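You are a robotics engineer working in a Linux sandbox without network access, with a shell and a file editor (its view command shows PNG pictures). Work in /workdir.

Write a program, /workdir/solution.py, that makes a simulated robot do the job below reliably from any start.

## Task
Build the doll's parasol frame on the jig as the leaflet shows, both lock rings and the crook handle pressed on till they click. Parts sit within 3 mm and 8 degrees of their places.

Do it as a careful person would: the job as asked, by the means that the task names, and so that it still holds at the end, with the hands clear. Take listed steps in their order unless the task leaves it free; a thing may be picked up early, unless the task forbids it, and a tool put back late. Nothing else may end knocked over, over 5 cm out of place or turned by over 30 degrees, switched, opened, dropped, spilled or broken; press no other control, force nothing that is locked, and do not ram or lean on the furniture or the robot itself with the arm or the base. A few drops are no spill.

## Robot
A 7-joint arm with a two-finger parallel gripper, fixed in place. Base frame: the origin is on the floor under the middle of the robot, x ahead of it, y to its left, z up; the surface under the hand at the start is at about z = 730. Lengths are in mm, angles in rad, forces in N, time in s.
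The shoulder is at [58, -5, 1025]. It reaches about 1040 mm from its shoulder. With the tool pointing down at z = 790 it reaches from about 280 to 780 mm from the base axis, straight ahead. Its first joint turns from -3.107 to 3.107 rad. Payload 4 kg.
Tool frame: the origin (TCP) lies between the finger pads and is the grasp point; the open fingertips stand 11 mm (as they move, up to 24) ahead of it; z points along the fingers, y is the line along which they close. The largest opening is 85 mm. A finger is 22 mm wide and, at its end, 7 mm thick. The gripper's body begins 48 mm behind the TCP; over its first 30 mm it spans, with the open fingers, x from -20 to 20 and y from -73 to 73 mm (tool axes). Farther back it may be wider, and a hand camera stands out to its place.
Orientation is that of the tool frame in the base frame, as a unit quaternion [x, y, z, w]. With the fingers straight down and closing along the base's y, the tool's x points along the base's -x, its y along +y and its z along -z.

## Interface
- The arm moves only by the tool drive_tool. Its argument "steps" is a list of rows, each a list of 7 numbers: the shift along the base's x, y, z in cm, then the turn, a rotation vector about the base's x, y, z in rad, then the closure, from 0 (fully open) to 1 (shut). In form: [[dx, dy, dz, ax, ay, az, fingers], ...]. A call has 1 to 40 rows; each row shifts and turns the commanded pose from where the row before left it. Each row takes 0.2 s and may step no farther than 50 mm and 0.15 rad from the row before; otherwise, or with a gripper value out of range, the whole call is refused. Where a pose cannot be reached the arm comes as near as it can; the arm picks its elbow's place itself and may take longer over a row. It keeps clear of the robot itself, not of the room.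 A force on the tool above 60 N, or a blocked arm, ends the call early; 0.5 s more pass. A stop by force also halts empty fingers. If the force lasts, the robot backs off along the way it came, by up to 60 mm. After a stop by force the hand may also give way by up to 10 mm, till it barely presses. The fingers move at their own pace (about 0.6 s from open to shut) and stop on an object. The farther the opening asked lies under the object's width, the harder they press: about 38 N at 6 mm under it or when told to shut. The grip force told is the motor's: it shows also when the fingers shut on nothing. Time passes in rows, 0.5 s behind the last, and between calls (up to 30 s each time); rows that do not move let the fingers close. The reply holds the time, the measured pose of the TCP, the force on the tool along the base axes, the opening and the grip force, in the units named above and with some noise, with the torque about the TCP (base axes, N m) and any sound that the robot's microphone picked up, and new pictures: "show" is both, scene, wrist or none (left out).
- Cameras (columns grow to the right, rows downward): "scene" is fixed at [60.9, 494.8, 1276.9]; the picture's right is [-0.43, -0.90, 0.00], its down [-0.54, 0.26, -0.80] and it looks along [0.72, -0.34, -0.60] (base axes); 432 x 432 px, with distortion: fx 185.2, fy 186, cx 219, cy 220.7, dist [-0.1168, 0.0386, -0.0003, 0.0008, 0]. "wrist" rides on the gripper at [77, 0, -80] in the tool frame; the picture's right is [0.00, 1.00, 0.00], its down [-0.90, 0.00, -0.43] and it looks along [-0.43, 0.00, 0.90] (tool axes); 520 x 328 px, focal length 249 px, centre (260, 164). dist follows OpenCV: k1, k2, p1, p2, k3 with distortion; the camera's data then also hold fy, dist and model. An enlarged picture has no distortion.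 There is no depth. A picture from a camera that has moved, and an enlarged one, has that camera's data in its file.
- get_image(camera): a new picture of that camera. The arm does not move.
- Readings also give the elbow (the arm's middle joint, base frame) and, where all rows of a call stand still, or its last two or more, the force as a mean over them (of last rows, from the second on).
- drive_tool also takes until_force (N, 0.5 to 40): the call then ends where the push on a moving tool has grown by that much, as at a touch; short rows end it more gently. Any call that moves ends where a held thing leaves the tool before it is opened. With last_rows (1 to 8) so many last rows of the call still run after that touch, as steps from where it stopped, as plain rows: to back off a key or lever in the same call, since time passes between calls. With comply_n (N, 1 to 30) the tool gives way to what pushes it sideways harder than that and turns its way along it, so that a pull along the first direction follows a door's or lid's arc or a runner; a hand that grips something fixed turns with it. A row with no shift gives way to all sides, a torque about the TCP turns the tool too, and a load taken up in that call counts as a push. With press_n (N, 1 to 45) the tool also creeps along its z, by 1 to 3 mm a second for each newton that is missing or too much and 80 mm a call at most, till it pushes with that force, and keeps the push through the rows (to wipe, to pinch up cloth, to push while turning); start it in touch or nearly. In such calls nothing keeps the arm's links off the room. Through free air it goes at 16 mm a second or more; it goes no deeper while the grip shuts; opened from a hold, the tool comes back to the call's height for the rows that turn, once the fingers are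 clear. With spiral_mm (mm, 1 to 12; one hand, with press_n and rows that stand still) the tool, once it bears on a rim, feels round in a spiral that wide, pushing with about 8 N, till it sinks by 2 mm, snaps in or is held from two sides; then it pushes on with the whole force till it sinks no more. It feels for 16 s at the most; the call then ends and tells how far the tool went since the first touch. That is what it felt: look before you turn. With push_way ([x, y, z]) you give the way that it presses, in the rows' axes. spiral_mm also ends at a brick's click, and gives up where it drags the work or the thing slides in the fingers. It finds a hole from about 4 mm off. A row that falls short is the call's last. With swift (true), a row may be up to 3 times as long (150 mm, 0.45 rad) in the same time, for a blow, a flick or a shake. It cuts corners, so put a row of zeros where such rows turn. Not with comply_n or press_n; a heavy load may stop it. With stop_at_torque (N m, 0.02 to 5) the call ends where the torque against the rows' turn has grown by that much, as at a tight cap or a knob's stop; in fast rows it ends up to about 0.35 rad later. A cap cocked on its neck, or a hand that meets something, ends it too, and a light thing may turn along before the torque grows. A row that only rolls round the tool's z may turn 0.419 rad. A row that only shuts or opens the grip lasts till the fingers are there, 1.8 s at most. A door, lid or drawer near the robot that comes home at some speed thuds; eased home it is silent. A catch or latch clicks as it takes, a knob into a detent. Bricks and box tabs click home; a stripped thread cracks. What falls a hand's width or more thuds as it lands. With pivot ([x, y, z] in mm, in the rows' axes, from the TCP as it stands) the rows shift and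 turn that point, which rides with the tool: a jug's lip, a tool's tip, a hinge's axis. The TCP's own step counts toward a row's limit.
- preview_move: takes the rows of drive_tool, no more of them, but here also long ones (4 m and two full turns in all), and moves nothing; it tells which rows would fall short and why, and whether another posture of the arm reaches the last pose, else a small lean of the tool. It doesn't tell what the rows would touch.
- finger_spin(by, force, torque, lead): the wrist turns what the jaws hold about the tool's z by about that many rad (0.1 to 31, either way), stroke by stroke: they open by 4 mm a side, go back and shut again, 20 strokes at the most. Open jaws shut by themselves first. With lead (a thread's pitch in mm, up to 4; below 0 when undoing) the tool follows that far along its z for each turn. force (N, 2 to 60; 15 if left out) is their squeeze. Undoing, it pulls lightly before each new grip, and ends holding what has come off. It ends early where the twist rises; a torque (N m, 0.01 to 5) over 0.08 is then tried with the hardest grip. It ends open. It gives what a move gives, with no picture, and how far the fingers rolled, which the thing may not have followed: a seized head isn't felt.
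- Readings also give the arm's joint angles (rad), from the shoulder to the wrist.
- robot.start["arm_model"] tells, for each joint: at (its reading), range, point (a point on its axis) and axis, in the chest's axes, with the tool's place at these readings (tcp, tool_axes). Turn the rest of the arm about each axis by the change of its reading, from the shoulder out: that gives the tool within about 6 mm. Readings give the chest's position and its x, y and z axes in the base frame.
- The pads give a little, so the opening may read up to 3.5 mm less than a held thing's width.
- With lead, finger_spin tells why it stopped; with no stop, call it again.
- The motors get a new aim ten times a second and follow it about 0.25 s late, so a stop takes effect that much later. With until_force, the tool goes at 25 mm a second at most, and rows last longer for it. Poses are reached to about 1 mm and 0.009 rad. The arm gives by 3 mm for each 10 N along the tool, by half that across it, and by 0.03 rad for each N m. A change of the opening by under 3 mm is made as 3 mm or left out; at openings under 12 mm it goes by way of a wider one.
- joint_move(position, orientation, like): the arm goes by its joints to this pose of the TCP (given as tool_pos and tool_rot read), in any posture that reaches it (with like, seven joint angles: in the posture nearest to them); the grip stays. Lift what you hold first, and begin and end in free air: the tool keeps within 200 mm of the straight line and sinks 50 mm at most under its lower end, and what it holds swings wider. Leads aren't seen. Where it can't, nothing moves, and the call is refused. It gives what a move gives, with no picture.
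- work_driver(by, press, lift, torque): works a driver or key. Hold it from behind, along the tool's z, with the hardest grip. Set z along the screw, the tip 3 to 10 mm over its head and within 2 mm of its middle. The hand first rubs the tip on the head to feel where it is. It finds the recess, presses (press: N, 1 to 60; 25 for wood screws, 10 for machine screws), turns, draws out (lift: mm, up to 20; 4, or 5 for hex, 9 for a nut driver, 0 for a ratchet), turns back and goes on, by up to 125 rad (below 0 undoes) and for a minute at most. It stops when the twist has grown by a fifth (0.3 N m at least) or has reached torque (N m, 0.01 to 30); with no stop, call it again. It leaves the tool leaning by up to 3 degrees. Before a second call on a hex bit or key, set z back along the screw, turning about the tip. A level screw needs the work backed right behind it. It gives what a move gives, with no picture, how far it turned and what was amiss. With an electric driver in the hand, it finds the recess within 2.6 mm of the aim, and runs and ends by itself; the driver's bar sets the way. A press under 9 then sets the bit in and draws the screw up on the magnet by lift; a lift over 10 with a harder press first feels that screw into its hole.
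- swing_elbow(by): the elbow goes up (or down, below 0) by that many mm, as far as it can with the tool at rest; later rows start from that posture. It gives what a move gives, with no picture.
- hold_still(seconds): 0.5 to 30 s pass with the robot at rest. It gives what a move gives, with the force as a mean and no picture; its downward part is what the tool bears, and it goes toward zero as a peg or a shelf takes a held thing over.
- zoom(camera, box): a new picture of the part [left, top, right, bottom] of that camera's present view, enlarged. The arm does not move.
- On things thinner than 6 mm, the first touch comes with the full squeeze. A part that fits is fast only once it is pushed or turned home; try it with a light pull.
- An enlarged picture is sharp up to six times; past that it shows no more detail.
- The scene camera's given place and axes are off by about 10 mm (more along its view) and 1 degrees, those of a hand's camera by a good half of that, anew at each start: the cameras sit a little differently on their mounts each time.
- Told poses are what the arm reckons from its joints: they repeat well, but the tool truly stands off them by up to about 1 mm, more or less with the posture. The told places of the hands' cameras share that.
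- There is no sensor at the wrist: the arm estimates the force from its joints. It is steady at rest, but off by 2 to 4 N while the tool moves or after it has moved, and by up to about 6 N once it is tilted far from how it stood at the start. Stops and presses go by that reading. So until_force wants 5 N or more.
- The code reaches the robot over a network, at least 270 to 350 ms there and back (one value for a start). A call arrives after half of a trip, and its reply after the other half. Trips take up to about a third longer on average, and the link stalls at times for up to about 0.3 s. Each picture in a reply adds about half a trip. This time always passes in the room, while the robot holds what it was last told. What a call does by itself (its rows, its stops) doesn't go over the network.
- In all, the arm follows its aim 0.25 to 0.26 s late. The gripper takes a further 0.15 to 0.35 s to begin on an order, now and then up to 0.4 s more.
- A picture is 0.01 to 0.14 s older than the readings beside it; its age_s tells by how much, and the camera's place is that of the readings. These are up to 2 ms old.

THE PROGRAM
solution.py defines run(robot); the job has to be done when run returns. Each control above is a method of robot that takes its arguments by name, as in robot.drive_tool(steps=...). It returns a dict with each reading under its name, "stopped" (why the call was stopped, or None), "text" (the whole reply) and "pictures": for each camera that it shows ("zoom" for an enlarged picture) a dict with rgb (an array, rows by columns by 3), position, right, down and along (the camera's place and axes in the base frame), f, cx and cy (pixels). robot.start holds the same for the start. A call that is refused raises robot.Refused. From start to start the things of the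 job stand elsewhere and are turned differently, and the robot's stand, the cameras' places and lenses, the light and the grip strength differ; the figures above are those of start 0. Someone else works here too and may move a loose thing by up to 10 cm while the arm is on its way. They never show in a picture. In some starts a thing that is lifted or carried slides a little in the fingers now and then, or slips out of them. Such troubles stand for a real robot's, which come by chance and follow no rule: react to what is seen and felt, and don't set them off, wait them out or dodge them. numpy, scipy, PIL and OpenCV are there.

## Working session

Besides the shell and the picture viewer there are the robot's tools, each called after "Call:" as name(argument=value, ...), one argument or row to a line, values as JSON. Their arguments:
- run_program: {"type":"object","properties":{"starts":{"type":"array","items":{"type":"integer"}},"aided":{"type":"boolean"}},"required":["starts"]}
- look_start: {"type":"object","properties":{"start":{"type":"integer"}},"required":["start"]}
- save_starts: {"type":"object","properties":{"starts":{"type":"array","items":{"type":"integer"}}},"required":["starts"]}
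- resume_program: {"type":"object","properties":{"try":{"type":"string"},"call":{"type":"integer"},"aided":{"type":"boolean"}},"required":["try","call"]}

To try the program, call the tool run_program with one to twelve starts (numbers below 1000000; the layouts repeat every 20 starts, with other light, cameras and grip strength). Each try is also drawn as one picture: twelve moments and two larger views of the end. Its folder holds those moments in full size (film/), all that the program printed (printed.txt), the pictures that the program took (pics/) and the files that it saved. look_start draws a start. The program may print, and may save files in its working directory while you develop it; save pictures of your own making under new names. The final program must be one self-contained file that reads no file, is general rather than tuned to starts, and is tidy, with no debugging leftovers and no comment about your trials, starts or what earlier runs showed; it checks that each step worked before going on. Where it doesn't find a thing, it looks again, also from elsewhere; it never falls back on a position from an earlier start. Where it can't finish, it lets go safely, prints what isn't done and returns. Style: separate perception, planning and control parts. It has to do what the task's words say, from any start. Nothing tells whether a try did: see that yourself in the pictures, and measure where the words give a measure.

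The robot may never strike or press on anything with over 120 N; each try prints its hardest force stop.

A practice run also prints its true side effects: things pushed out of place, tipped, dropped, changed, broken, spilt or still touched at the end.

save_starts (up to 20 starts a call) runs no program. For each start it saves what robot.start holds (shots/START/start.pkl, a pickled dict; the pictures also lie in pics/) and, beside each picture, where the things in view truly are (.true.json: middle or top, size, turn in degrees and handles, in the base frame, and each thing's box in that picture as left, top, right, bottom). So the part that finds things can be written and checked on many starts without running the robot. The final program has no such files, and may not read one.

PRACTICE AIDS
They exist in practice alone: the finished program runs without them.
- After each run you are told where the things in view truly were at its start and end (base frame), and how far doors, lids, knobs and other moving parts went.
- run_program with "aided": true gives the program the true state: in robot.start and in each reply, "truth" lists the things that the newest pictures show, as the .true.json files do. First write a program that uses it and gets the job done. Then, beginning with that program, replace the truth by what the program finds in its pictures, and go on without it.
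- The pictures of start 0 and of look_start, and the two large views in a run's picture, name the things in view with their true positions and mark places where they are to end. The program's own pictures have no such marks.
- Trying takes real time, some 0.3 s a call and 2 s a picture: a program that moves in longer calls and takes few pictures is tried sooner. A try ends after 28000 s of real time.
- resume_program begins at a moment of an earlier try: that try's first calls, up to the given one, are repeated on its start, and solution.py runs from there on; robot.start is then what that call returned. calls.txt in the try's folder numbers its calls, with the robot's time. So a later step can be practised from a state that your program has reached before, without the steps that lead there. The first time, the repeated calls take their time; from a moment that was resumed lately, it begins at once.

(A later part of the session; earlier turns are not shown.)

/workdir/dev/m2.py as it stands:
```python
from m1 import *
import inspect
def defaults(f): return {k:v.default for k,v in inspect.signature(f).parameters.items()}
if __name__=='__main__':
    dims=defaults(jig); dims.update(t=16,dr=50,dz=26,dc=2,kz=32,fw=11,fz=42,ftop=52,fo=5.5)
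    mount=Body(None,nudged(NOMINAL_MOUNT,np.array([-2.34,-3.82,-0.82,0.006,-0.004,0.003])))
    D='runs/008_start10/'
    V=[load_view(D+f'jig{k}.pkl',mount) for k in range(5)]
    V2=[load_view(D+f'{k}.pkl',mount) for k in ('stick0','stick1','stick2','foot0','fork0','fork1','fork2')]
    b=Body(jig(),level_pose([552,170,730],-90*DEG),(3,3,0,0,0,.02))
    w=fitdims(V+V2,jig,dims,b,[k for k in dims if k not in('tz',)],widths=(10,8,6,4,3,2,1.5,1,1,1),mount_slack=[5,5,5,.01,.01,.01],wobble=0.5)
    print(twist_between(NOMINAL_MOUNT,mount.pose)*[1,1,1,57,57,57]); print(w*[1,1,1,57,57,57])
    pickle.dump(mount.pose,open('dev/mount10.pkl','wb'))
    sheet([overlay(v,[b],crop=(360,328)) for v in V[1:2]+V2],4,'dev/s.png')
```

```bash
cd /workdir; cat dev/devlib.py dev/dims.py dev/m5.py dev/explore.py dev/sheet.py; cat dev/overview.txt
```

```text
import sys,glob,pickle,json,os
sys.path.insert(0,'/workdir/dev')
from sheet import sheet
_src=''
for _f in sorted(glob.glob('/workdir/src/*.py')):
    exec(compile(open(_f).read(),_f,'exec'),globals())
np.set_printoptions(precision=2,suppress=True,linewidth=170)
def load_view(f,mount,opening=None):
    if f.endswith('.pkl'):
        d=pickle.load(open(f,'rb'))
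    else:
        d=json.load(open(f[:-4]+'.json')); d['rgb']=cv2.imread(f)[...,::-1]
    v=View(d,mount,opening if opening is not None else d.get('width',85)); v.raw=d; v.name=os.path.basename(f)[:-4]
    return v
def overlay(v,bodies,others=(),scale=1,spacing=4,gamma=0.75,crop=None):
    im=(255*(v.rgb[...,::-1]/255.)**gamma).astype(np.uint8)
    im=cv2.resize(im,None,fx=scale,fy=scale,interpolation=cv2.INTER_CUBIC); allpx=[]
    for b in bodies:
        pts,px,n=v.edge_samples(b,[*bodies,*others],spacing)
        if not len(pts): continue
        allpx.append(px)
        w,s=v.steps(px,n,3); ok=(s*np.exp(-0.5*w**2)).max(1)>0.3
        for p,o in zip(px,ok):
            q=np.round((p+0.5)*scale-0.5).astype(int)
            im[max(q[1],0):q[1]+1+(scale>1),max(q[0],0):q[0]+1+(scale>1)]=(0,255,0) if o else (255,0,255)
    if crop and allpx:
        c=(np.vstack(allpx).min(0)+np.vstack(allpx).max(0))/2*scale; h=np.array(crop)//2
        c=np.clip(c,h,np.maximum(np.array(im.shape[1::-1])-h,h)).astype(int); im=im[c[1]-h[1]:c[1]+h[1],c[0]-h[0]:c[0]+h[0]]
    return im
from devlib import *
def fitdims(views,make,dims,body,free,widths=(8,5,3,2,1.5,1,1),mount_slack=None,wobble=0.3,others=(),dslack=3.):
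    """joint fit of dims, pose, mount, per-view offsets"""
    mount=views[0].mount; d0=dict(dims); origin=body.pose.copy(); m0=mount.pose.copy(); told=[v.tool for v in views]
    slack=np.r_[body.slack,mount_slack if mount_slack is not None else np.zeros(6),np.tile([wobble]*3+[wobble/600]*3,len(views)),[dslack]*len(free)]
    fr=slack>0; total=np.zeros(len(slack)); nd=len(free)
    for width in widths:
        body.shape=make(**dims); pert=[make(**{**dims,k:dims[k]+1e-3}) for k in free]
        Rs=[];W=[];S=[];H=[]
        for vi,v in enumerate(views):
            pts,px,n=v.edge_samples(body,others,3+width/2)
            if not len(pts): continue
            eye=apply(inverse(v.pose_of(body)),v.eye); E=body.shape.outline(eye)
            A=E[:,0];D=E[:,1]-A; t=np.clip(np.einsum('nek,ek->ne',pts[:,None]-A,D)/np.maximum((D*D).sum(1),1e-9),0,1)
            idx=norm(A+t[...,None]*D-pts[:,None]).argmin(1); t=t[np.arange(len(pts)),idx]
            r=np.zeros((len(pts),len(slack))); rb,rc=pixel_rates(v,body,pts,n); r[:,:6]=rb; r[:,6:12]=rc; r[:,12+6*vi:18+6*vi]=rc
            for k,s in enumerate(pert):
                E2=s.outline(eye)
                if E2.shape!=E.shape: continue
                dp=((E2[idx,0]-E[idx,0])*(1-t[:,None])+(E2[idx,1]-E[idx,1])*t[:,None])/1e-3
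                dp[norm(dp)>10]=0
                r[:,len(slack)-nd+k]=(rb[:,:3]*dp).sum(1)
            w,s=v.steps(px,n,int(2.5*width)+1); Rs.append(r[:,fr]*slack[fr]);W.append(w);S.append(s);H.append(np.full(len(w),min(1,150/len(w))))
        Rs,W,S,H=map(np.concatenate,(Rs,W,S,H)); step=np.zeros(fr.sum()); sf=total[fr]/slack[fr]
        for _ in range(10):
            L=S*np.exp(-0.5*((W-(Rs@step)[:,None])/width)**2); su=L.sum(1); aim=(L*W).sum(1)/np.maximum(su,1e-9)
            wt=H*su/(su+.25)/(0.6*width)**2; N=Rs.T@(Rs*wt[:,None])+np.eye(len(step)); step=np.linalg.solve(N,Rs.T@(wt*aim)-sf)
        total[fr]+=step*slack[fr]; body.pose=nudged(origin,total[:6]); mount.pose=nudged(m0,total[6:12])
        for vi,v in enumerate(views): v.tool=nudged(told[vi]@mount.pose,total[12+6*vi:18+6*vi])@inverse(mount.pose)
        for k,name in enumerate(free): dims[name]=d0[name]+total[len(slack)-nd+k]
    sp=np.zeros(len(slack)); sp[fr]=np.sqrt(np.diag(np.linalg.inv(N)))*slack[fr]
    body.shape=make(**dims)
    print('score %.2f'%L.max(1).mean(),'pos',body.pose[:3,3],'rot',rotation_vector(body.pose)/DEG,' '.join('%s=%.2f(%.2f)'%(k,dims[k],s) for k,s in zip(free,sp[len(sp)-nd:])))
    return total[12:12+6*len(views)].reshape(-1,6)
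from m2 import *
mount=Body(None,pickle.load(open('dev/mount10.pkl','rb')))
D='runs/008_start10/';D5='runs/005_start10/';D6='runs/006_start10/'
def ring(r=25,h=8,c=1,ri=10.8,ci=1.2,cb=0.01): return Shape().turned([(r,0),(r,h-c),(r-c,h)],[(ri,h-ci),(ri+ci,h)])
def sleeve(r=8.75,h=22,c=0.6,ri=5.5,ci=0.8): return Shape().turned([(r,0),(r,h-c),(r-c,h)],[(ri,h-ci),(ri+ci,h)])
def collar(r=8.75,h=11,c=2,cz=2.5,ri=3.3,ci=1,cb=1): return Shape().turned([(r-cb,0),(r,cb),(r,h-cz),(r-c,h)],[(ri,h-ci),(ri+ci,h)])
def cup(r=15,h=13,ri=12,hole=3.5,fl=3,c=0.5): 
    s=Shape().turned([(r-c,0),(r,c),(r,h-c),(r-c,h)],[(ri,fl),(ri,h)]).loop(circle(hole,fl)); return s
def crook(r=7,rt=6.5,z1=20,z2=40,R=19.5,sw=3.3,h=0):
    s=Shape().turned([(r,0),(r,z1)]).barrel([0,0,z1],[0,0,z2],rt)
    P=[np.array([R-R*np.cos(a),0,z2+R*np.sin(a)]) for a in np.linspace(0,sw,19)]
    for a,b in zip(P,P[1:]): s.barrel(a,b,rt)
    return s
def rib(x0=-4,x1=148,w=2.5,h=3,e=1.5,pr=1.5,pl=6,c0=78,c1=94,cw=5,cz=13,ct=1):
    s=Shape().solid([(x,y,z) for y in(-w,w) for x,z in ((x0,h-e),(x0,e-h),(x0+e,h),(x0+e,-h),(x1,h-e),(x1,e-h),(x1-e,h),(x1-e,-h))])
    s.add(Shape().turned([(pr,-pl),(pr,pl)]),turn_x(np.pi/2))
    for g in (1,-1): s.solid([(x,g*y,z) for x in (c0,c1) for y,z in ((w,-h),(w+ct,-h),(w+ct,h),(cw+ct,cz),(cw,cz),(w,h))][:])
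    return s
def stretcher(x0=-3,x1=86,w=2,h=3,e=1.5,pr=1.5,pl=6):
    s=Shape().solid([(x,y,z) for y in(-w,w) for x,z in ((x0,h-e),(x0,e-h),(x0+e,h),(x0+e,-h),(x1,h-e),(x1,e-h),(x1-e,h),(x1-e,-h))])
    return s.add(Shape().turned([(pr,-pl),(pr,pl)]),turn_x(np.pi/2))
ims=[]
def go(make,files,pose,slack,free=None,show=2,w1=(10,8,5,4,3,2),**kw):
    V=[load_view(f+'.pkl',mount) for f in files]
    dims=defaults(make); b=Body(make(**dims),pose,slack); print(make.__name__)
    fitdims(V,make,dims,b,[],widths=w1,wobble=0.4)
    fitdims(V,make,dims,b,free or list(dims),widths=kw.get('w2',(3,3,2,2,1.5,1.5,1,1,1)),wobble=0.3,dslack=1.5)
    ims.extend([overlay(v,[b],crop=(400,328)) for v in V[:show]]); return b
if __name__=='__main__':
    s3=(2,2,0.2,0,0,0)
    go(ring,[D5+'ring_obl'],level_pose([511.5,-72,748],0),s3,show=1)
    go(ring,[D+'ring0',D+'ring1'],level_pose([511.5,-156,748],0),s3,show=1)
    go(sleeve,[D5+'sleeve_obl',D+'sleeve0',D+'sleeve1'],level_pose([581.5,-72,742],0),s3,show=1)
    go(collar,[D5+'collar_obl',D+'collar0',D+'collar1'],level_pose([651.5,-72,746],0),s3,show=1)
    go(cup,[D5+'cup_obl',D+'cup0',D+'cup1'],level_pose([729.5,-116,730],0),s3,show=2)
    go(crook,[D5+'crook_obl',D+'crook0',D+'crook1',D+'crook2'],level_pose([651.5,-143,742],-np.pi/2)@turn_y(3*DEG),(3,3,0.2,.02,.05,.05),show=2,w1=(15,12,10,8,5),w2=(8,6,5,4,3,2,1.5,1))
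    sheet(ims,4,'dev/s.png')
import pickle
def dev_look(arm,name,point,dist,side,el,span,obst):
    up=0.2; point=np.array(point,float)
    eye=point+dist*(heading(side)*np.cos(el)+UP*np.sin(el))
    ax=tool_axes(side,np.pi/2-el+up-25.5*DEG); pose=shift(*(eye-apply(ax,NOMINAL_MOUNT[:3,3])))@ax
    import time; t=time.time()
    r=plan_route(arm.aim,arm.joints,[pose],obst,arm.opening)
    with open('log.txt','a') as f:
        print(name,None if r is None else (len(r.first),r.swap is not None,len(r.last)),'%.1f'%(time.time()-t),end=' ',file=f)
        if r is None: print(file=f); return
        arm.follow(r); v=arm.picture(point,span); print(arm.joints,np.round(twist_between(pose,v.tool),2),file=f)
    cam=v.tool@NOMINAL_MOUNT
    pickle.dump(dict(rgb=v.rgb,f=v.focal,cx=v.centre[0],cy=v.centre[1],position=cam[:3,3],right=cam[:3,0],down=cam[:3,1],along=cam[:3,2],width=arm.opening),open(name+'.pkl','wb'))
def run(robot):
    arm=Arm(robot)
    obst=Obstacles([Body(jig_shape(),level_pose([552,170,730],-np.pi/2)),Body(crook_shape(),level_pose([652,-145,741],-np.pi/2)),Body(Shape().box((770,950),(-300,100),(730,1000)),np.eye(4))])
    L=lambda n,p,d,s,e,sp: dev_look(arm,n,p,d,s*DEG,e*DEG,sp,obst)
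    L('rack0',[540,495,750],380,-160,72,170); L('rack1',[540,495,750],380,-97,55,170); L('rack2',[540,495,750],380,173,50,170)
    L('rib0',[582,405,757],200,-97,40,55); L('rib1',[582,405,757],200,-97,80,55)
    L('rib2',[520,413,757],170,-97,40,16); L('rib3',[520,413,757],170,-97,85,16)
    L('rib4',[582,405,760],170,173,45,14); L('rib5',[582,405,760],170,-97,40,14); L('rib6',[582,405,760],170,-97,85,14); L('rib7',[640,398,755],170,-97,45,16)
    L('str0',[444,420,755],180,-97,40,34); L('str1',[444,420,755],180,-97,85,34); L('str2',[405,425,755],170,173,45,16);L('str3',[444,420,755],180,-7,75,50)
    L('crook0',[652,-165,778],200,180,35,42); L('crook1',[652,-165,778],200,-120,35,42); L('crook2',[652,-165,778],200,120,45,42); L('crook3',[652,-165,778],200,160,85,42)
    L('board0',[547,-115,745],330,-160,75,150); L('board1',[530,-150,745],200,-100,30,45); L('board2',[442,-157,745],170,-100,40,15);L('board3',[582,-157,745],170,-100,45,28)
    L('leaf0',[850,-100,830],550,170,50,400); L('leaf1',[850,-100,830],500,130,40,400)
import sys,pickle,cv2,numpy as np
def load(f):
    if f.endswith('.pkl'): return pickle.load(open(f,'rb'))['rgb'][...,::-1]
    return cv2.imread(f)
def sheet(ims,n,name,labels=None):
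    h=max(i.shape[0] for i in ims);w=max(i.shape[1] for i in ims)
    out=np.zeros((h*((len(ims)+n-1)//n),w*n,3),np.uint8)
    for k,i in enumerate(ims):
        out[k//n*h:k//n*h+i.shape[0],k%n*w:k%n*w+i.shape[1]]=i
        if labels: cv2.putText(out,str(labels[k]),(k%n*w+3,k//n*h+14),0,0.45,(0,0,255),1)
    cv2.imwrite(name,out)
if __name__=='__main__':
    n=int(sys.argv[1]); sc=float(sys.argv[2]); fs=sys.argv[3:]
    ims=[load(f) for f in fs]
    if sc!=1: ims=[cv2.resize(i,None,fx=sc,fy=sc,interpolation=cv2.INTER_AREA if sc<1 else cv2.INTER_CUBIC) for i in ims]
    sheet(ims,n,'/workdir/dev/s.png',[f.split('/')[-1].split('.')[0] for f in fs])
== 0 [542.8, 30.5, 999.2] [0.0, 1.0, 0.0, 0.0] [  60.9  494.8 1276.9] (432, 432, 3) (328, 520, 3) 249.1 [57.6, -4.8, 0.0] [-0.0, -0.0, 1024.8]
    gold tip cup (734.0, -183.0, 736.0) [30.0, 30.0, 13.0] 130.0 0 [730.0, 743.0] {}
    long bamboo rib (571.0, 515.0, 760.0) [152.0, 12.0, 16.0] 5.0 0 [752.0, 768.0] {}
    red collar (652.0, -123.0, 751.0) [17.0, 18.0, 11.0] -90.0 0 [746.0, 757.0] {}
    red stretcher (433.0, 502.0, 755.0) [89.0, 12.0, 6.0] 5.0 0 [752.0, 758.0] {}
    short black notch (712.0, -259.0, 748.0) [50.0, 51.0, 24.0] -159.0 15 [727.0, 769.0] {}
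    tall green runner (414.0, -267.0, 759.0) [50.0, 51.0, 44.0] 167.0 20 [728.0, 790.0] {}
    yellow stop sleeve (582.0, -123.0, 753.0) [17.0, 18.0, 22.0] -90.0 0 [742.0, 764.0] {}
== 1 [399.6, 230.0, 1068.4] [0.0, 1.0, 0.0, 0.0] [ 402.8 -487.8 1437.6] (432, 432, 3) (328, 520, 3) 249.1 [61.2, -5.2, 0.0] [0.0, 0.2, 1024.7]
    blue frame jig (412.0, 440.0, 830.0) [324.0, 286.0, 200.0] -45.0 0 [730.0, 930.0] {}
    crook handle (717.0, 266.0, 774.0) [53.0, 14.0, 66.0] -48.0 3 [740.0, 809.0] {}
    gold tip cup (799.0, 213.0, 736.0) [30.0, 30.0, 13.0] -89.0 0 [730.0, 743.0] {}
    hub board (605.0, 232.0, 743.0) [170.0, 290.0, 26.0] -48.0 0 [730.0, 756.0] {}
    long bamboo rib (148.0, 751.0, 760.0) [152.0, 12.0, 16.0] 45.0 0 [752.0, 768.0] {}
    red collar (655.0, 333.0, 751.0) [17.0, 18.0, 11.0] -48.0 0 [746.0, 757.0] {}
    short black notch (504.0, 154.0, 754.0) [50.0, 51.0, 24.0] -61.0 0 [742.0, 766.0] {}
    tall green runner (685.0, 149.0, 752.0) [50.0, 51.0, 44.0] -98.0 0 [730.0, 774.0] {}
    white lock ring (551.0, 239.0, 752.0) [50.0, 50.0, 8.0] -48.0 0 [748.0, 756.0] {}
    white lock ring (608.0, 177.0, 752.0) [50.0, 50.0, 8.0] -48.0 0 [748.0, 756.0] {}
    yellow stop sleeve (603.0, 286.0, 753.0) [17.0, 18.0, 22.0] -48.0 0 [742.0, 764.0] {}
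== 2 [451.5, 302.6, 983.6] [0.0, 1.0, -0.001, 0.001] [  56.5  642.5 1434.6] (432, 432, 3) (328, 520, 3) 249.1 [62.5, -4.8, 0.0] [-0.0, 0.1, 1024.9]
    long bamboo rib (624.0, 406.0, 760.0) [152.0, 12.0, 16.0] -1.0 0 [752.0, 768.0] {}
    red collar (643.0, -74.0, 751.0) [17.0, 18.0, 11.0] -86.0 0 [746.0, 757.0] {}
    red stretcher (485.0, 407.0, 755.0) [89.0, 12.0, 6.0] -1.0 0 [752.0, 758.0] {}
    short black notch (369.0, -107.0, 748.0) [50.0, 51.0, 24.0] 100.0 14 [729.0, 766.0] {}
    tall green runner (434.0, -202.0, 764.0) [50.0, 51.0, 44.0] -154.0 0 [742.0, 786.0] {}
    yellow stop sleeve (573.0, -79.0, 753.0) [17.0, 18.0, 22.0] -86.0 0 [742.0, 764.0] {}
== 3 [350.5, 298.0, 1067.8] [0.0, 1.0, 0.0, 0.0] [  56.4  502.7 1272.7] (432, 432, 3) (328, 520, 3) 249.1 [63.7, -3.9, 0.0] [0.1, -0.1, 1024.7]
    gold tip cup (660.0, 180.0, 736.0) [30.0, 30.0, 13.0] -20.0 0 [730.0, 743.0] {}
    long bamboo rib (118.0, 793.0, 760.0) [152.0, 12.0, 16.0] 55.0 0 [752.0, 768.0] {}
    red collar (619.0, 374.0, 751.0) [17.0, 18.0, 11.0] -45.0 0 [746.0, 757.0] {}
    red stretcher (39.0, 679.0, 755.0) [89.0, 12.0, 6.0] 55.0 0 [752.0, 758.0] {}
    short black notch (477.0, 194.0, 754.0) [50.0, 51.0, 24.0] 41.0 0 [742.0, 766.0] {}
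    tall green runner (588.0, 104.0, 752.0) [50.0, 51.0, 44.0] 78.0 0 [730.0, 774.0] {}
    yellow stop sleeve (569.0, 325.0, 753.0) [17.0, 18.0, 22.0] -45.0 0 [742.0, 764.0] {}
== 4 [378.0, 261.9, 1081.8] [0.0, 1.0, 0.0, 0.0] [  56.2  499.8 1432.2] (432, 432, 3) (328, 520, 3) 249.1 [62.5, -4.8, 0.0] [0.0, 0.1, 1024.6]
    gold tip cup (576.0, 49.0, 736.0) [30.0, 30.0, 13.0] 81.0 0 [730.0, 743.0] {}
    long bamboo rib (46.0, 734.0, 760.0) [152.0, 12.0, 16.0] 56.0 0 [752.0, 768.0] {}
    red collar (548.0, 303.0, 751.0) [17.0, 18.0, 11.0] -45.0 0 [746.0, 757.0] {}
    red stretcher (-31.0, 619.0, 755.0) [89.0, 12.0, 6.0] 56.0 0 [752.0, 758.0] {}
    short black notch (379.0, 105.0, 751.0) [50.0, 51.0, 24.0] -1.0 24 [726.0, 776.0] {}
    tall green runner (453.0, 26.0, 759.0) [50.0, 51.0, 44.0] 12.0 21 [727.0, 792.0] {}
    yellow stop sleeve (499.0, 254.0, 753.0) [17.0, 18.0, 22.0] -45.0 0 [742.0, 764.0] {}
== 5 [531.0, -116.2, 994.7] [-0.001, 1.0, 0.0, -0.001] [ 227.1  641.2 1276. ] (432, 432, 3) (328, 520, 3) 249.1 [61.2, -5.2, 0.0] [-0.1, 0.0, 1024.8]
    gold tip cup (624.0, -271.0, 736.0) [30.0, 30.0, 13.0] 33.0 0 [730.0, 743.0] {}
    long bamboo rib (573.0, 589.0, 760.0) [152.0, 12.0, 16.0] 13.0 0 [752.0, 768.0] {}
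    red collar (667.0, -79.0, 751.0) [17.0, 18.0, 11.0] -89.0 0 [746.0, 757.0] {}
    red stretcher (437.0, 558.0, 755.0) [89.0, 12.0, 6.0] 13.0 0 [752.0, 758.0] {}
    short black notch (457.0, -82.0, 754.0) [50.0, 51.0, 24.0] -89.0 0 [742.0, 766.0] {}
    tall green runner (394.0, -216.0, 752.0) [50.0, 51.0, 44.0] 57.0 0 [730.0, 774.0] {}
    yellow stop sleeve (597.0, -80.0, 753.0) [17.0, 18.0, 22.0] -89.0 0 [742.0, 764.0] {}
== 6 [394.0, 239.3, 989.0] [-0.001, 1.0, 0.0, 0.0] [ 226.8 -490.2 1276.6] (432, 432, 3) (328, 520, 3) 249.1 [61.5, -5.2, 0.0] [-0.1, 0.0, 1024.9]
    gold tip cup (483.0, -307.0, 736.0) [30.0, 30.0, 13.0] -116.0 0 [730.0, 743.0] {}
    long bamboo rib (626.0, 359.0, 760.0) [152.0, 12.0, 16.0] -12.0 0 [752.0, 768.0] {}
    red collar (702.0, -123.0, 751.0) [17.0, 18.0, 11.0] -90.0 0 [746.0, 757.0] {}
    red stretcher (497.0, 420.0, 755.0) [89.0, 12.0, 6.0] -12.0 0 [752.0, 758.0] {}
    short black notch (767.0, -220.0, 748.0) [50.0, 51.0, 24.0] 69.0 15 [728.0, 768.0] {}
    tall green runner (429.0, -195.0, 758.0) [50.0, 51.0, 44.0] -100.0 17 [729.0, 788.0] {}
    yellow stop sleeve (632.0, -123.0, 753.0) [17.0, 18.0, 22.0] -90.0 0 [742.0, 764.0] {}
== 7 [466.5, 184.6, 1015.1] [-0.001, 1.0, -0.001, 0.0] [ 222.9  644.6 1432.2] (432, 432, 3) (328, 520, 3) 249.1 [59.7, -5.4, 0.0] [-0.0, -0.1, 1024.8]
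    gold tip cup (725.0, 215.0, 743.0) [30.0, 30.0, 13.0] -117.0 30 [728.0, 757.0] {}
    long bamboo rib (164.0, 744.0, 760.0) [152.0, 12.0, 16.0] 45.0 0 [752.0, 768.0] {}
    red collar (639.0, 331.0, 751.0) [17.0, 18.0, 11.0] -37.0 0 [746.0, 757.0] {}
    red stretcher (67.0, 645.0, 755.0) [89.0, 12.0, 6.0] 45.0 0 [752.0, 758.0] {}
    short black notch (515.0, 98.0, 750.0) [50.0, 51.0, 24.0] 95.0 21 [726.0, 774.0] {}
    tall green runner (575.0, 47.0, 759.0) [50.0, 51.0, 44.0] 136.0 21 [728.0, 791.0] {}
    yellow stop sleeve (597.0, 275.0, 753.0) [17.0, 18.0, 22.0] -37.0 0 [742.0, 764.0] {}
== 8 [446.6, 24.9, 1043.5] [0.0, 1.0, 0.0, 0.001] [ 226.8  644.  1434. ] (432, 432, 3) (328, 520, 3) 249.1 [64.2, 3.3, 0.0] [-0.1, 0.0, 1024.7]
    gold tip cup (467.0, -249.0, 736.0) [30.0, 30.0, 13.0] -139.0 0 [730.0, 743.0] {}
    long bamboo rib (585.0, 566.0, 760.0) [152.0, 12.0, 16.0] 4.0 0 [752.0, 768.0] {}
    red collar (659.0, -74.0, 751.0) [17.0, 18.0, 11.0] -89.0 0 [746.0, 757.0] {}
    red stretcher (447.0, 558.0, 755.0) [89.0, 12.0, 6.0] 4.0 0 [752.0, 758.0] {}
    short black notch (391.0, -94.0, 749.0) [50.0, 51.0, 24.0] 14.0 17 [729.0, 769.0] {}
    tall green runner (395.0, -172.0, 759.0) [50.0, 51.0, 44.0] -174.0 21 [729.0, 790.0] {}
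    yellow stop sleeve (589.0, -75.0, 753.0) [17.0, 18.0, 22.0] -89.0 0 [742.0, 764.0] {}
== 9 [234.5, 393.7, 1066.2] [0.0, 1.0, 0.0, 0.001] [  54.  -639.3 1436.2] (432, 432, 3) (328, 520, 3) 249.1 [64.9, -2.3, 0.0] [-0.1, 0.1, 1024.7]
    gold tip cup (373.0, -148.0, 736.0) [30.0, 30.0, 13.0] 105.0 0 [730.0, 743.0] {}
    long bamboo rib (598.0, 589.0, 760.0) [152.0, 12.0, 16.0] 3.0 0 [752.0, 768.0] {}
    red stretcher (459.0, 583.0, 755.0) [89.0, 12.0, 6.0] 3.0 0 [752.0, 758.0] {}
    short black notch (442.0, -73.0, 754.0) [50.0, 51.0, 24.0] -90.0 0 [742.0, 766.0] {}
    tall green runner (442.0, -236.0, 752.0) [50.0, 51.0, 44.0] 33.0 0 [730.0, 774.0] {}
    yellow stop sleeve (582.0, -73.0, 753.0) [17.0, 18.0, 22.0] -90.0 0 [742.0, 764.0] {}
== 10 [447.4, 105.8, 1081.9] [0.0, 1.0, 0.0, -0.001] [ 228.7  495.1 1274.7] (432, 432, 3) (328, 520, 3) 249.1 [57.2, -4.6, 0.0] [-0.0, 0.1, 1024.8]
    gold tip cup (730.0, -117.0, 736.0) [30.0, 30.0, 13.0] 156.0 180 [730.0, 743.0] {}
    long bamboo rib (582.0, 405.0, 760.0) [152.0, 12.0, 16.0] -7.0 0 [752.0, 768.0] {}
    red collar (652.0, -73.0, 751.0) [17.0, 18.0, 11.0] -90.0 0 [746.0, 757.0] {}
    red stretcher (448.0, 454.0, 755.0) [89.0, 12.0, 6.0] -7.0 0 [752.0, 758.0] {}
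    short black notch (442.0, -73.0, 754.0) [50.0, 51.0, 24.0] -90.0 0 [742.0, 766.0] {}
    tall green runner (533.0, -241.0, 752.0) [50.0, 51.0, 44.0] -85.0 0 [730.0, 774.0] {}
    yellow stop sleeve (582.0, -73.0, 753.0) [17.0, 18.0, 22.0] -90.0 0 [742.0, 764.0] {}
== 11 [282.8, 381.9, 1022.0] [0.0, 1.0, -0.001, 0.0] [ 396.7 -636.1 1281.1] (432, 432, 3) (328, 520, 3) 249.1 [64.5, -3.0, 0.0] [-0.1, 0.0, 1024.8]
    blue frame jig (305.0, 475.0, 830.0) [324.0, 286.0, 200.0] -45.0 0 [730.0, 930.0] {}
    crook handle (613.0, 309.0, 774.0) [53.0, 14.0, 66.0] -45.0 3 [740.0, 809.0] {}
    gold tip cup (598.0, 247.0, 748.0) [30.0, 30.0, 13.0] -150.0 0 [742.0, 755.0] {}
    hub board (503.0, 270.0, 743.0) [170.0, 290.0, 26.0] -45.0 0 [730.0, 756.0] {}
    long bamboo rib (135.0, 740.0, 760.0) [152.0, 12.0, 16.0] 37.0 0 [752.0, 768.0] {}
    red collar (548.0, 374.0, 751.0) [17.0, 18.0, 11.0] -45.0 0 [746.0, 757.0] {}
    short black notch (454.0, 74.0, 742.0) [50.0, 51.0, 24.0] -135.0 0 [730.0, 754.0] {}
    tall green runner (575.0, 176.0, 752.0) [50.0, 51.0, 44.0] -115.0 0 [730.0, 774.0] {}
    white lock ring (449.0, 275.0, 752.0) [50.0, 50.0, 8.0] -45.0 0 [748.0, 756.0] {}
    white lock ring (508.0, 216.0, 752.0) [50.0, 50.0, 8.0] -45.0 0 [748.0, 756.0] {}
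    yellow stop sleeve (499.0, 325.0, 753.0) [17.0, 18.0, 22.0] -45.0 0 [742.0, 764.0] {}
== 12 [-75.1, 416.6, 1021.6] [0.0, 1.0, 0.001, -0.001] [  51.8  499.3 1431. ] (432, 432, 3) (328, 520, 3) 249.1 [65.4, -0.1, 0.0] [0.0, -0.1, 1024.6]
    gold tip cup (588.0, 333.0, 748.0) [30.0, 30.0, 13.0] 99.0 0 [742.0, 755.0] {}
    long bamboo rib (75.0, 807.0, 760.0) [152.0, 12.0, 16.0] 46.0 0 [752.0, 768.0] {}
    red stretcher (-21.0, 707.0, 755.0) [89.0, 12.0, 6.0] 46.0 0 [752.0, 758.0] {}
    short black notch (532.0, 121.0, 742.0) [50.0, 51.0, 24.0] -63.0 0 [730.0, 754.0] {}
    tall green runner (606.0, 193.0, 752.0) [50.0, 51.0, 44.0] -112.0 0 [730.0, 774.0] {}
    yellow stop sleeve (532.0, 350.0, 753.0) [17.0, 18.0, 22.0] -43.0 0 [742.0, 764.0] {}
== 13 [388.1, 321.6, 1041.2] [-0.001, 1.0, 0.001, 0.001] [ 398.3 -489.1 1275.7] (432, 432, 3) (328, 520, 3) 249.1 [63.7, -3.9, 0.0] [0.1, 0.0, 1025.0]
    gold tip cup (675.0, -247.0, 736.0) [30.0, 30.0, 13.0] -117.0 0 [730.0, 743.0] {}
    long bamboo rib (574.0, 391.0, 760.0) [152.0, 12.0, 16.0] -4.0 0 [752.0, 768.0] {}
    red collar (652.0, -73.0, 751.0) [17.0, 18.0, 11.0] -90.0 0 [746.0, 757.0] {}
    red stretcher (438.0, 435.0, 755.0) [89.0, 12.0, 6.0] -4.0 0 [752.0, 758.0] {}
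    short black notch (442.0, -73.0, 754.0) [50.0, 51.0, 24.0] -90.0 0 [742.0, 766.0] {}
    tall green runner (555.0, -233.0, 752.0) [50.0, 51.0, 44.0] -32.0 0 [730.0, 774.0] {}
    yellow stop sleeve (582.0, -73.0, 753.0) [17.0, 18.0, 22.0] -90.0 0 [742.0, 764.0] {}
== 14 [292.8, 354.2, 985.7] [-0.001, 1.0, -0.001, 0.0] [  57.1  494.7 1433.7] (432, 432, 3) (328, 520, 3) 249.1 [64.5, -3.0, 0.0] [-0.2, 0.0, 1024.8]
    gold tip cup (367.0, -176.0, 748.0) [30.0, 30.0, 13.0] -142.0 0 [742.0, 755.0] {}
    long bamboo rib (559.0, 596.0, 760.0) [152.0, 12.0, 16.0] 9.0 0 [752.0, 768.0] {}
    red collar (602.0, -73.0, 751.0) [17.0, 18.0, 11.0] -90.0 0 [746.0, 757.0] {}
    red stretcher (422.0, 573.0, 755.0) [89.0, 12.0, 6.0] 9.0 0 [752.0, 758.0] {}
    short black notch (461.0, -241.0, 742.0) [50.0, 51.0, 24.0] 30.0 0 [730.0, 754.0] {}
    tall green runner (596.0, -242.0, 752.0) [50.0, 51.0, 44.0] 163.0 0 [730.0, 774.0] {}
    yellow stop sleeve (532.0, -73.0, 753.0) [17.0, 18.0, 22.0] -90.0 0 [742.0, 764.0] {}
== 15 [411.4, 196.1, 1042.4] [0.0, 1.0, 0.0, 0.0] [ 400.3 -635.2 1283.2] (432, 432, 3) (328, 520, 3) 249.1 [60.1, -5.4, 0.0] [0.1, -0.1, 1024.8]
    blue frame jig (341.0, 440.0, 830.0) [324.0, 286.0, 200.0] -45.0 0 [730.0, 930.0] {}
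    crook handle (648.0, 274.0, 774.0) [53.0, 14.0, 66.0] -45.0 3 [740.0, 809.0] {}
    gold tip cup (573.0, 72.0, 736.0) [30.0, 30.0, 13.0] 130.0 0 [730.0, 743.0] {}
    hub board (539.0, 235.0, 743.0) [170.0, 290.0, 26.0] -45.0 0 [730.0, 756.0] {}
    long bamboo rib (90.0, 775.0, 760.0) [152.0, 12.0, 16.0] 40.0 0 [752.0, 768.0] {}
    red collar (583.0, 339.0, 751.0) [17.0, 18.0, 11.0] -45.0 0 [746.0, 757.0] {}
    short black notch (435.0, 190.0, 754.0) [50.0, 51.0, 24.0] -45.0 0 [742.0, 766.0] {}
    tall green runner (726.0, 250.0, 752.0) [50.0, 51.0, 44.0] 38.0 0 [730.0, 774.0] {}
    white lock ring (484.0, 240.0, 752.0) [50.0, 50.0, 8.0] -45.0 0 [748.0, 756.0] {}
    white lock ring (544.0, 180.0, 752.0) [50.0, 50.0, 8.0] -45.0 0 [748.0, 756.0] {}
    yellow stop sleeve (534.0, 289.0, 753.0) [17.0, 18.0, 22.0] -45.0 0 [742.0, 764.0] {}
== 16 [143.3, 451.4, 982.3] [-0.001, 1.0, 0.001, 0.0] [ 397.8 -636.8 1439. ] (432, 432, 3) (328, 520, 3) 249.1 [65.2, -1.2, 0.0] [-0.2, -0.1, 1024.7]
    crook handle (648.0, 344.0, 774.0) [53.0, 14.0, 66.0] -45.0 3 [740.0, 809.0] {}
    gold tip cup (390.0, 196.0, 736.0) [30.0, 30.0, 13.0] 145.0 0 [730.0, 743.0] {}
    long bamboo rib (138.0, 769.0, 760.0) [152.0, 12.0, 16.0] 35.0 0 [752.0, 768.0] {}
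    red stretcher (5.0, 717.0, 755.0) [89.0, 12.0, 6.0] 35.0 0 [752.0, 758.0] {}
    short black notch (435.0, 261.0, 754.0) [50.0, 51.0, 24.0] -45.0 0 [742.0, 766.0] {}
    tall green runner (639.0, 255.0, 758.0) [50.0, 51.0, 44.0] -136.0 17 [730.0, 787.0] {}
    white lock ring (484.0, 310.0, 752.0) [50.0, 50.0, 8.0] -45.0 0 [748.0, 756.0] {}
    white lock ring (544.0, 251.0, 752.0) [50.0, 50.0, 8.0] -45.0 0 [748.0, 756.0] {}
    yellow stop sleeve (534.0, 360.0, 753.0) [17.0, 18.0, 22.0] -45.0 0 [742.0, 764.0] {}
== 17 [401.2, 353.2, 1011.6] [0.0, 1.0, 0.0, 0.0] [ 397.3  643.6 1271.4] (432, 432, 3) (328, 520, 3) 249.1 [63.8, -3.8, 0.0] [-0.0, 0.1, 1024.8]
    gold tip cup (593.0, 271.0, 748.0) [30.0, 30.0, 13.0] 122.0 0 [742.0, 755.0] {}
    long bamboo rib (89.0, 760.0, 760.0) [152.0, 12.0, 16.0] 35.0 0 [752.0, 768.0] {}
    red collar (583.0, 339.0, 751.0) [17.0, 18.0, 11.0] -45.0 0 [746.0, 757.0] {}
    red stretcher (-24.0, 680.0, 755.0) [89.0, 12.0, 6.0] 35.0 0 [752.0, 758.0] {}
    short black notch (609.0, 128.0, 742.0) [50.0, 51.0, 24.0] -138.0 0 [730.0, 754.0] {}
    tall green runner (494.0, 57.0, 759.0) [50.0, 51.0, 44.0] 112.0 19 [728.0, 790.0] {}
    yellow stop sleeve (534.0, 289.0, 753.0) [17.0, 18.0, 22.0] -45.0 0 [742.0, 764.0] {}
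== 18 [422.1, 123.4, 1062.8] [0.0, 1.0, 0.0, 0.001] [ 228.8 -638.6 1281.4] (432, 432, 3) (328, 520, 3) 249.1 [57.8, -4.9, 0.0] [-0.1, 0.1, 1024.8]
    gold tip cup (529.0, -276.0, 736.0) [30.0, 30.0, 13.0] -96.0 0 [730.0, 743.0] {}
    long bamboo rib (615.0, 585.0, 760.0) [152.0, 12.0, 16.0] 2.0 0 [752.0, 768.0] {}
    red stretcher (478.0, 546.0, 755.0) [89.0, 12.0, 6.0] 2.0 0 [752.0, 758.0] {}
    short black notch (492.0, -73.0, 754.0) [50.0, 51.0, 24.0] -90.0 0 [742.0, 766.0] {}
    tall green runner (429.0, -160.0, 758.0) [50.0, 51.0, 44.0] 47.0 17 [727.0, 789.0] {}
    white lock ring (562.0, -73.0, 752.0) [50.0, 50.0, 8.0] -90.0 0 [748.0, 756.0] {}
    yellow stop sleeve (632.0, -73.0, 753.0) [17.0, 18.0, 22.0] -90.0 0 [742.0, 764.0] {}
== 19 [519.1, -161.3, 1013.5] [-0.001, 1.0, 0.0, 0.0] [ 222.2 -639.9 1435. ] (432, 432, 3) (328, 520, 3) 249.1 [60.5, -5.4, 0.0] [-0.0, 0.1, 1024.9]
    crook handle (652.0, -115.0, 774.0) [53.0, 14.0, 66.0] -90.0 3 [740.0, 809.0] {}
    frame leaflet (893.0, 1.0, 863.0) [420.0, 193.0, 265.0] -84.0 0 [730.0, 995.0] {}
    gold tip cup (610.0, -190.0, 736.0) [30.0, 30.0, 13.0] -172.0 0 [730.0, 743.0] {}
    hub board (547.0, -65.0, 743.0) [170.0, 290.0, 26.0] -90.0 0 [730.0, 756.0] {}
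    long bamboo rib (596.0, 610.0, 760.0) [152.0, 12.0, 16.0] 5.0 0 [752.0, 768.0] {}
    red collar (652.0, -23.0, 751.0) [17.0, 18.0, 11.0] -90.0 0 [746.0, 757.0] {}
    short black notch (407.0, -197.0, 742.0) [50.0, 51.0, 24.0] 103.0 0 [730.0, 754.0] {}
    tall green runner (718.0, -61.0, 752.0) [50.0, 51.0, 44.0] 25.0 0 [730.0, 774.0] {}
    white lock ring (512.0, -107.0, 752.0) [50.0, 50.0, 8.0] -90.0 0 [748.0, 756.0] {}
    white lock ring (512.0, -23.0, 752.0) [50.0, 50.0, 8.0] -90.0 0 [748.0, 756.0] {}
    yellow stop sleeve (582.0, -23.0, 753.0) [17.0, 18.0, 22.0] -90.0 0 [742.0, 764.0] {}
```

```bash
cd /workdir; D=runs/010_start10; python3 dev/sheet.py 3 1 $D/rack0.pkl $D/rack1.pkl $D/rack2.pkl $D/rib0.pkl $D/rib1.pkl $D/rib2.pkl $D/rib3.pkl $D/rib4.pkl $D/rib5.pkl $D/rib7.pkl $D/str0.pkl $D/str1.pkl; cp dev/s.png dev/s1.png; python3 dev/sheet.py 3 1 $D/str2.pkl $D/str3.pkl $D/crook0.pkl $D/crook1.pkl $D/crook2.pkl $D/board0.pkl $D/board1.pkl $D/board2.pkl $D/board3.pkl $D/leaf0.pkl $D/leaf1.pkl
```

```text
(no output)
```

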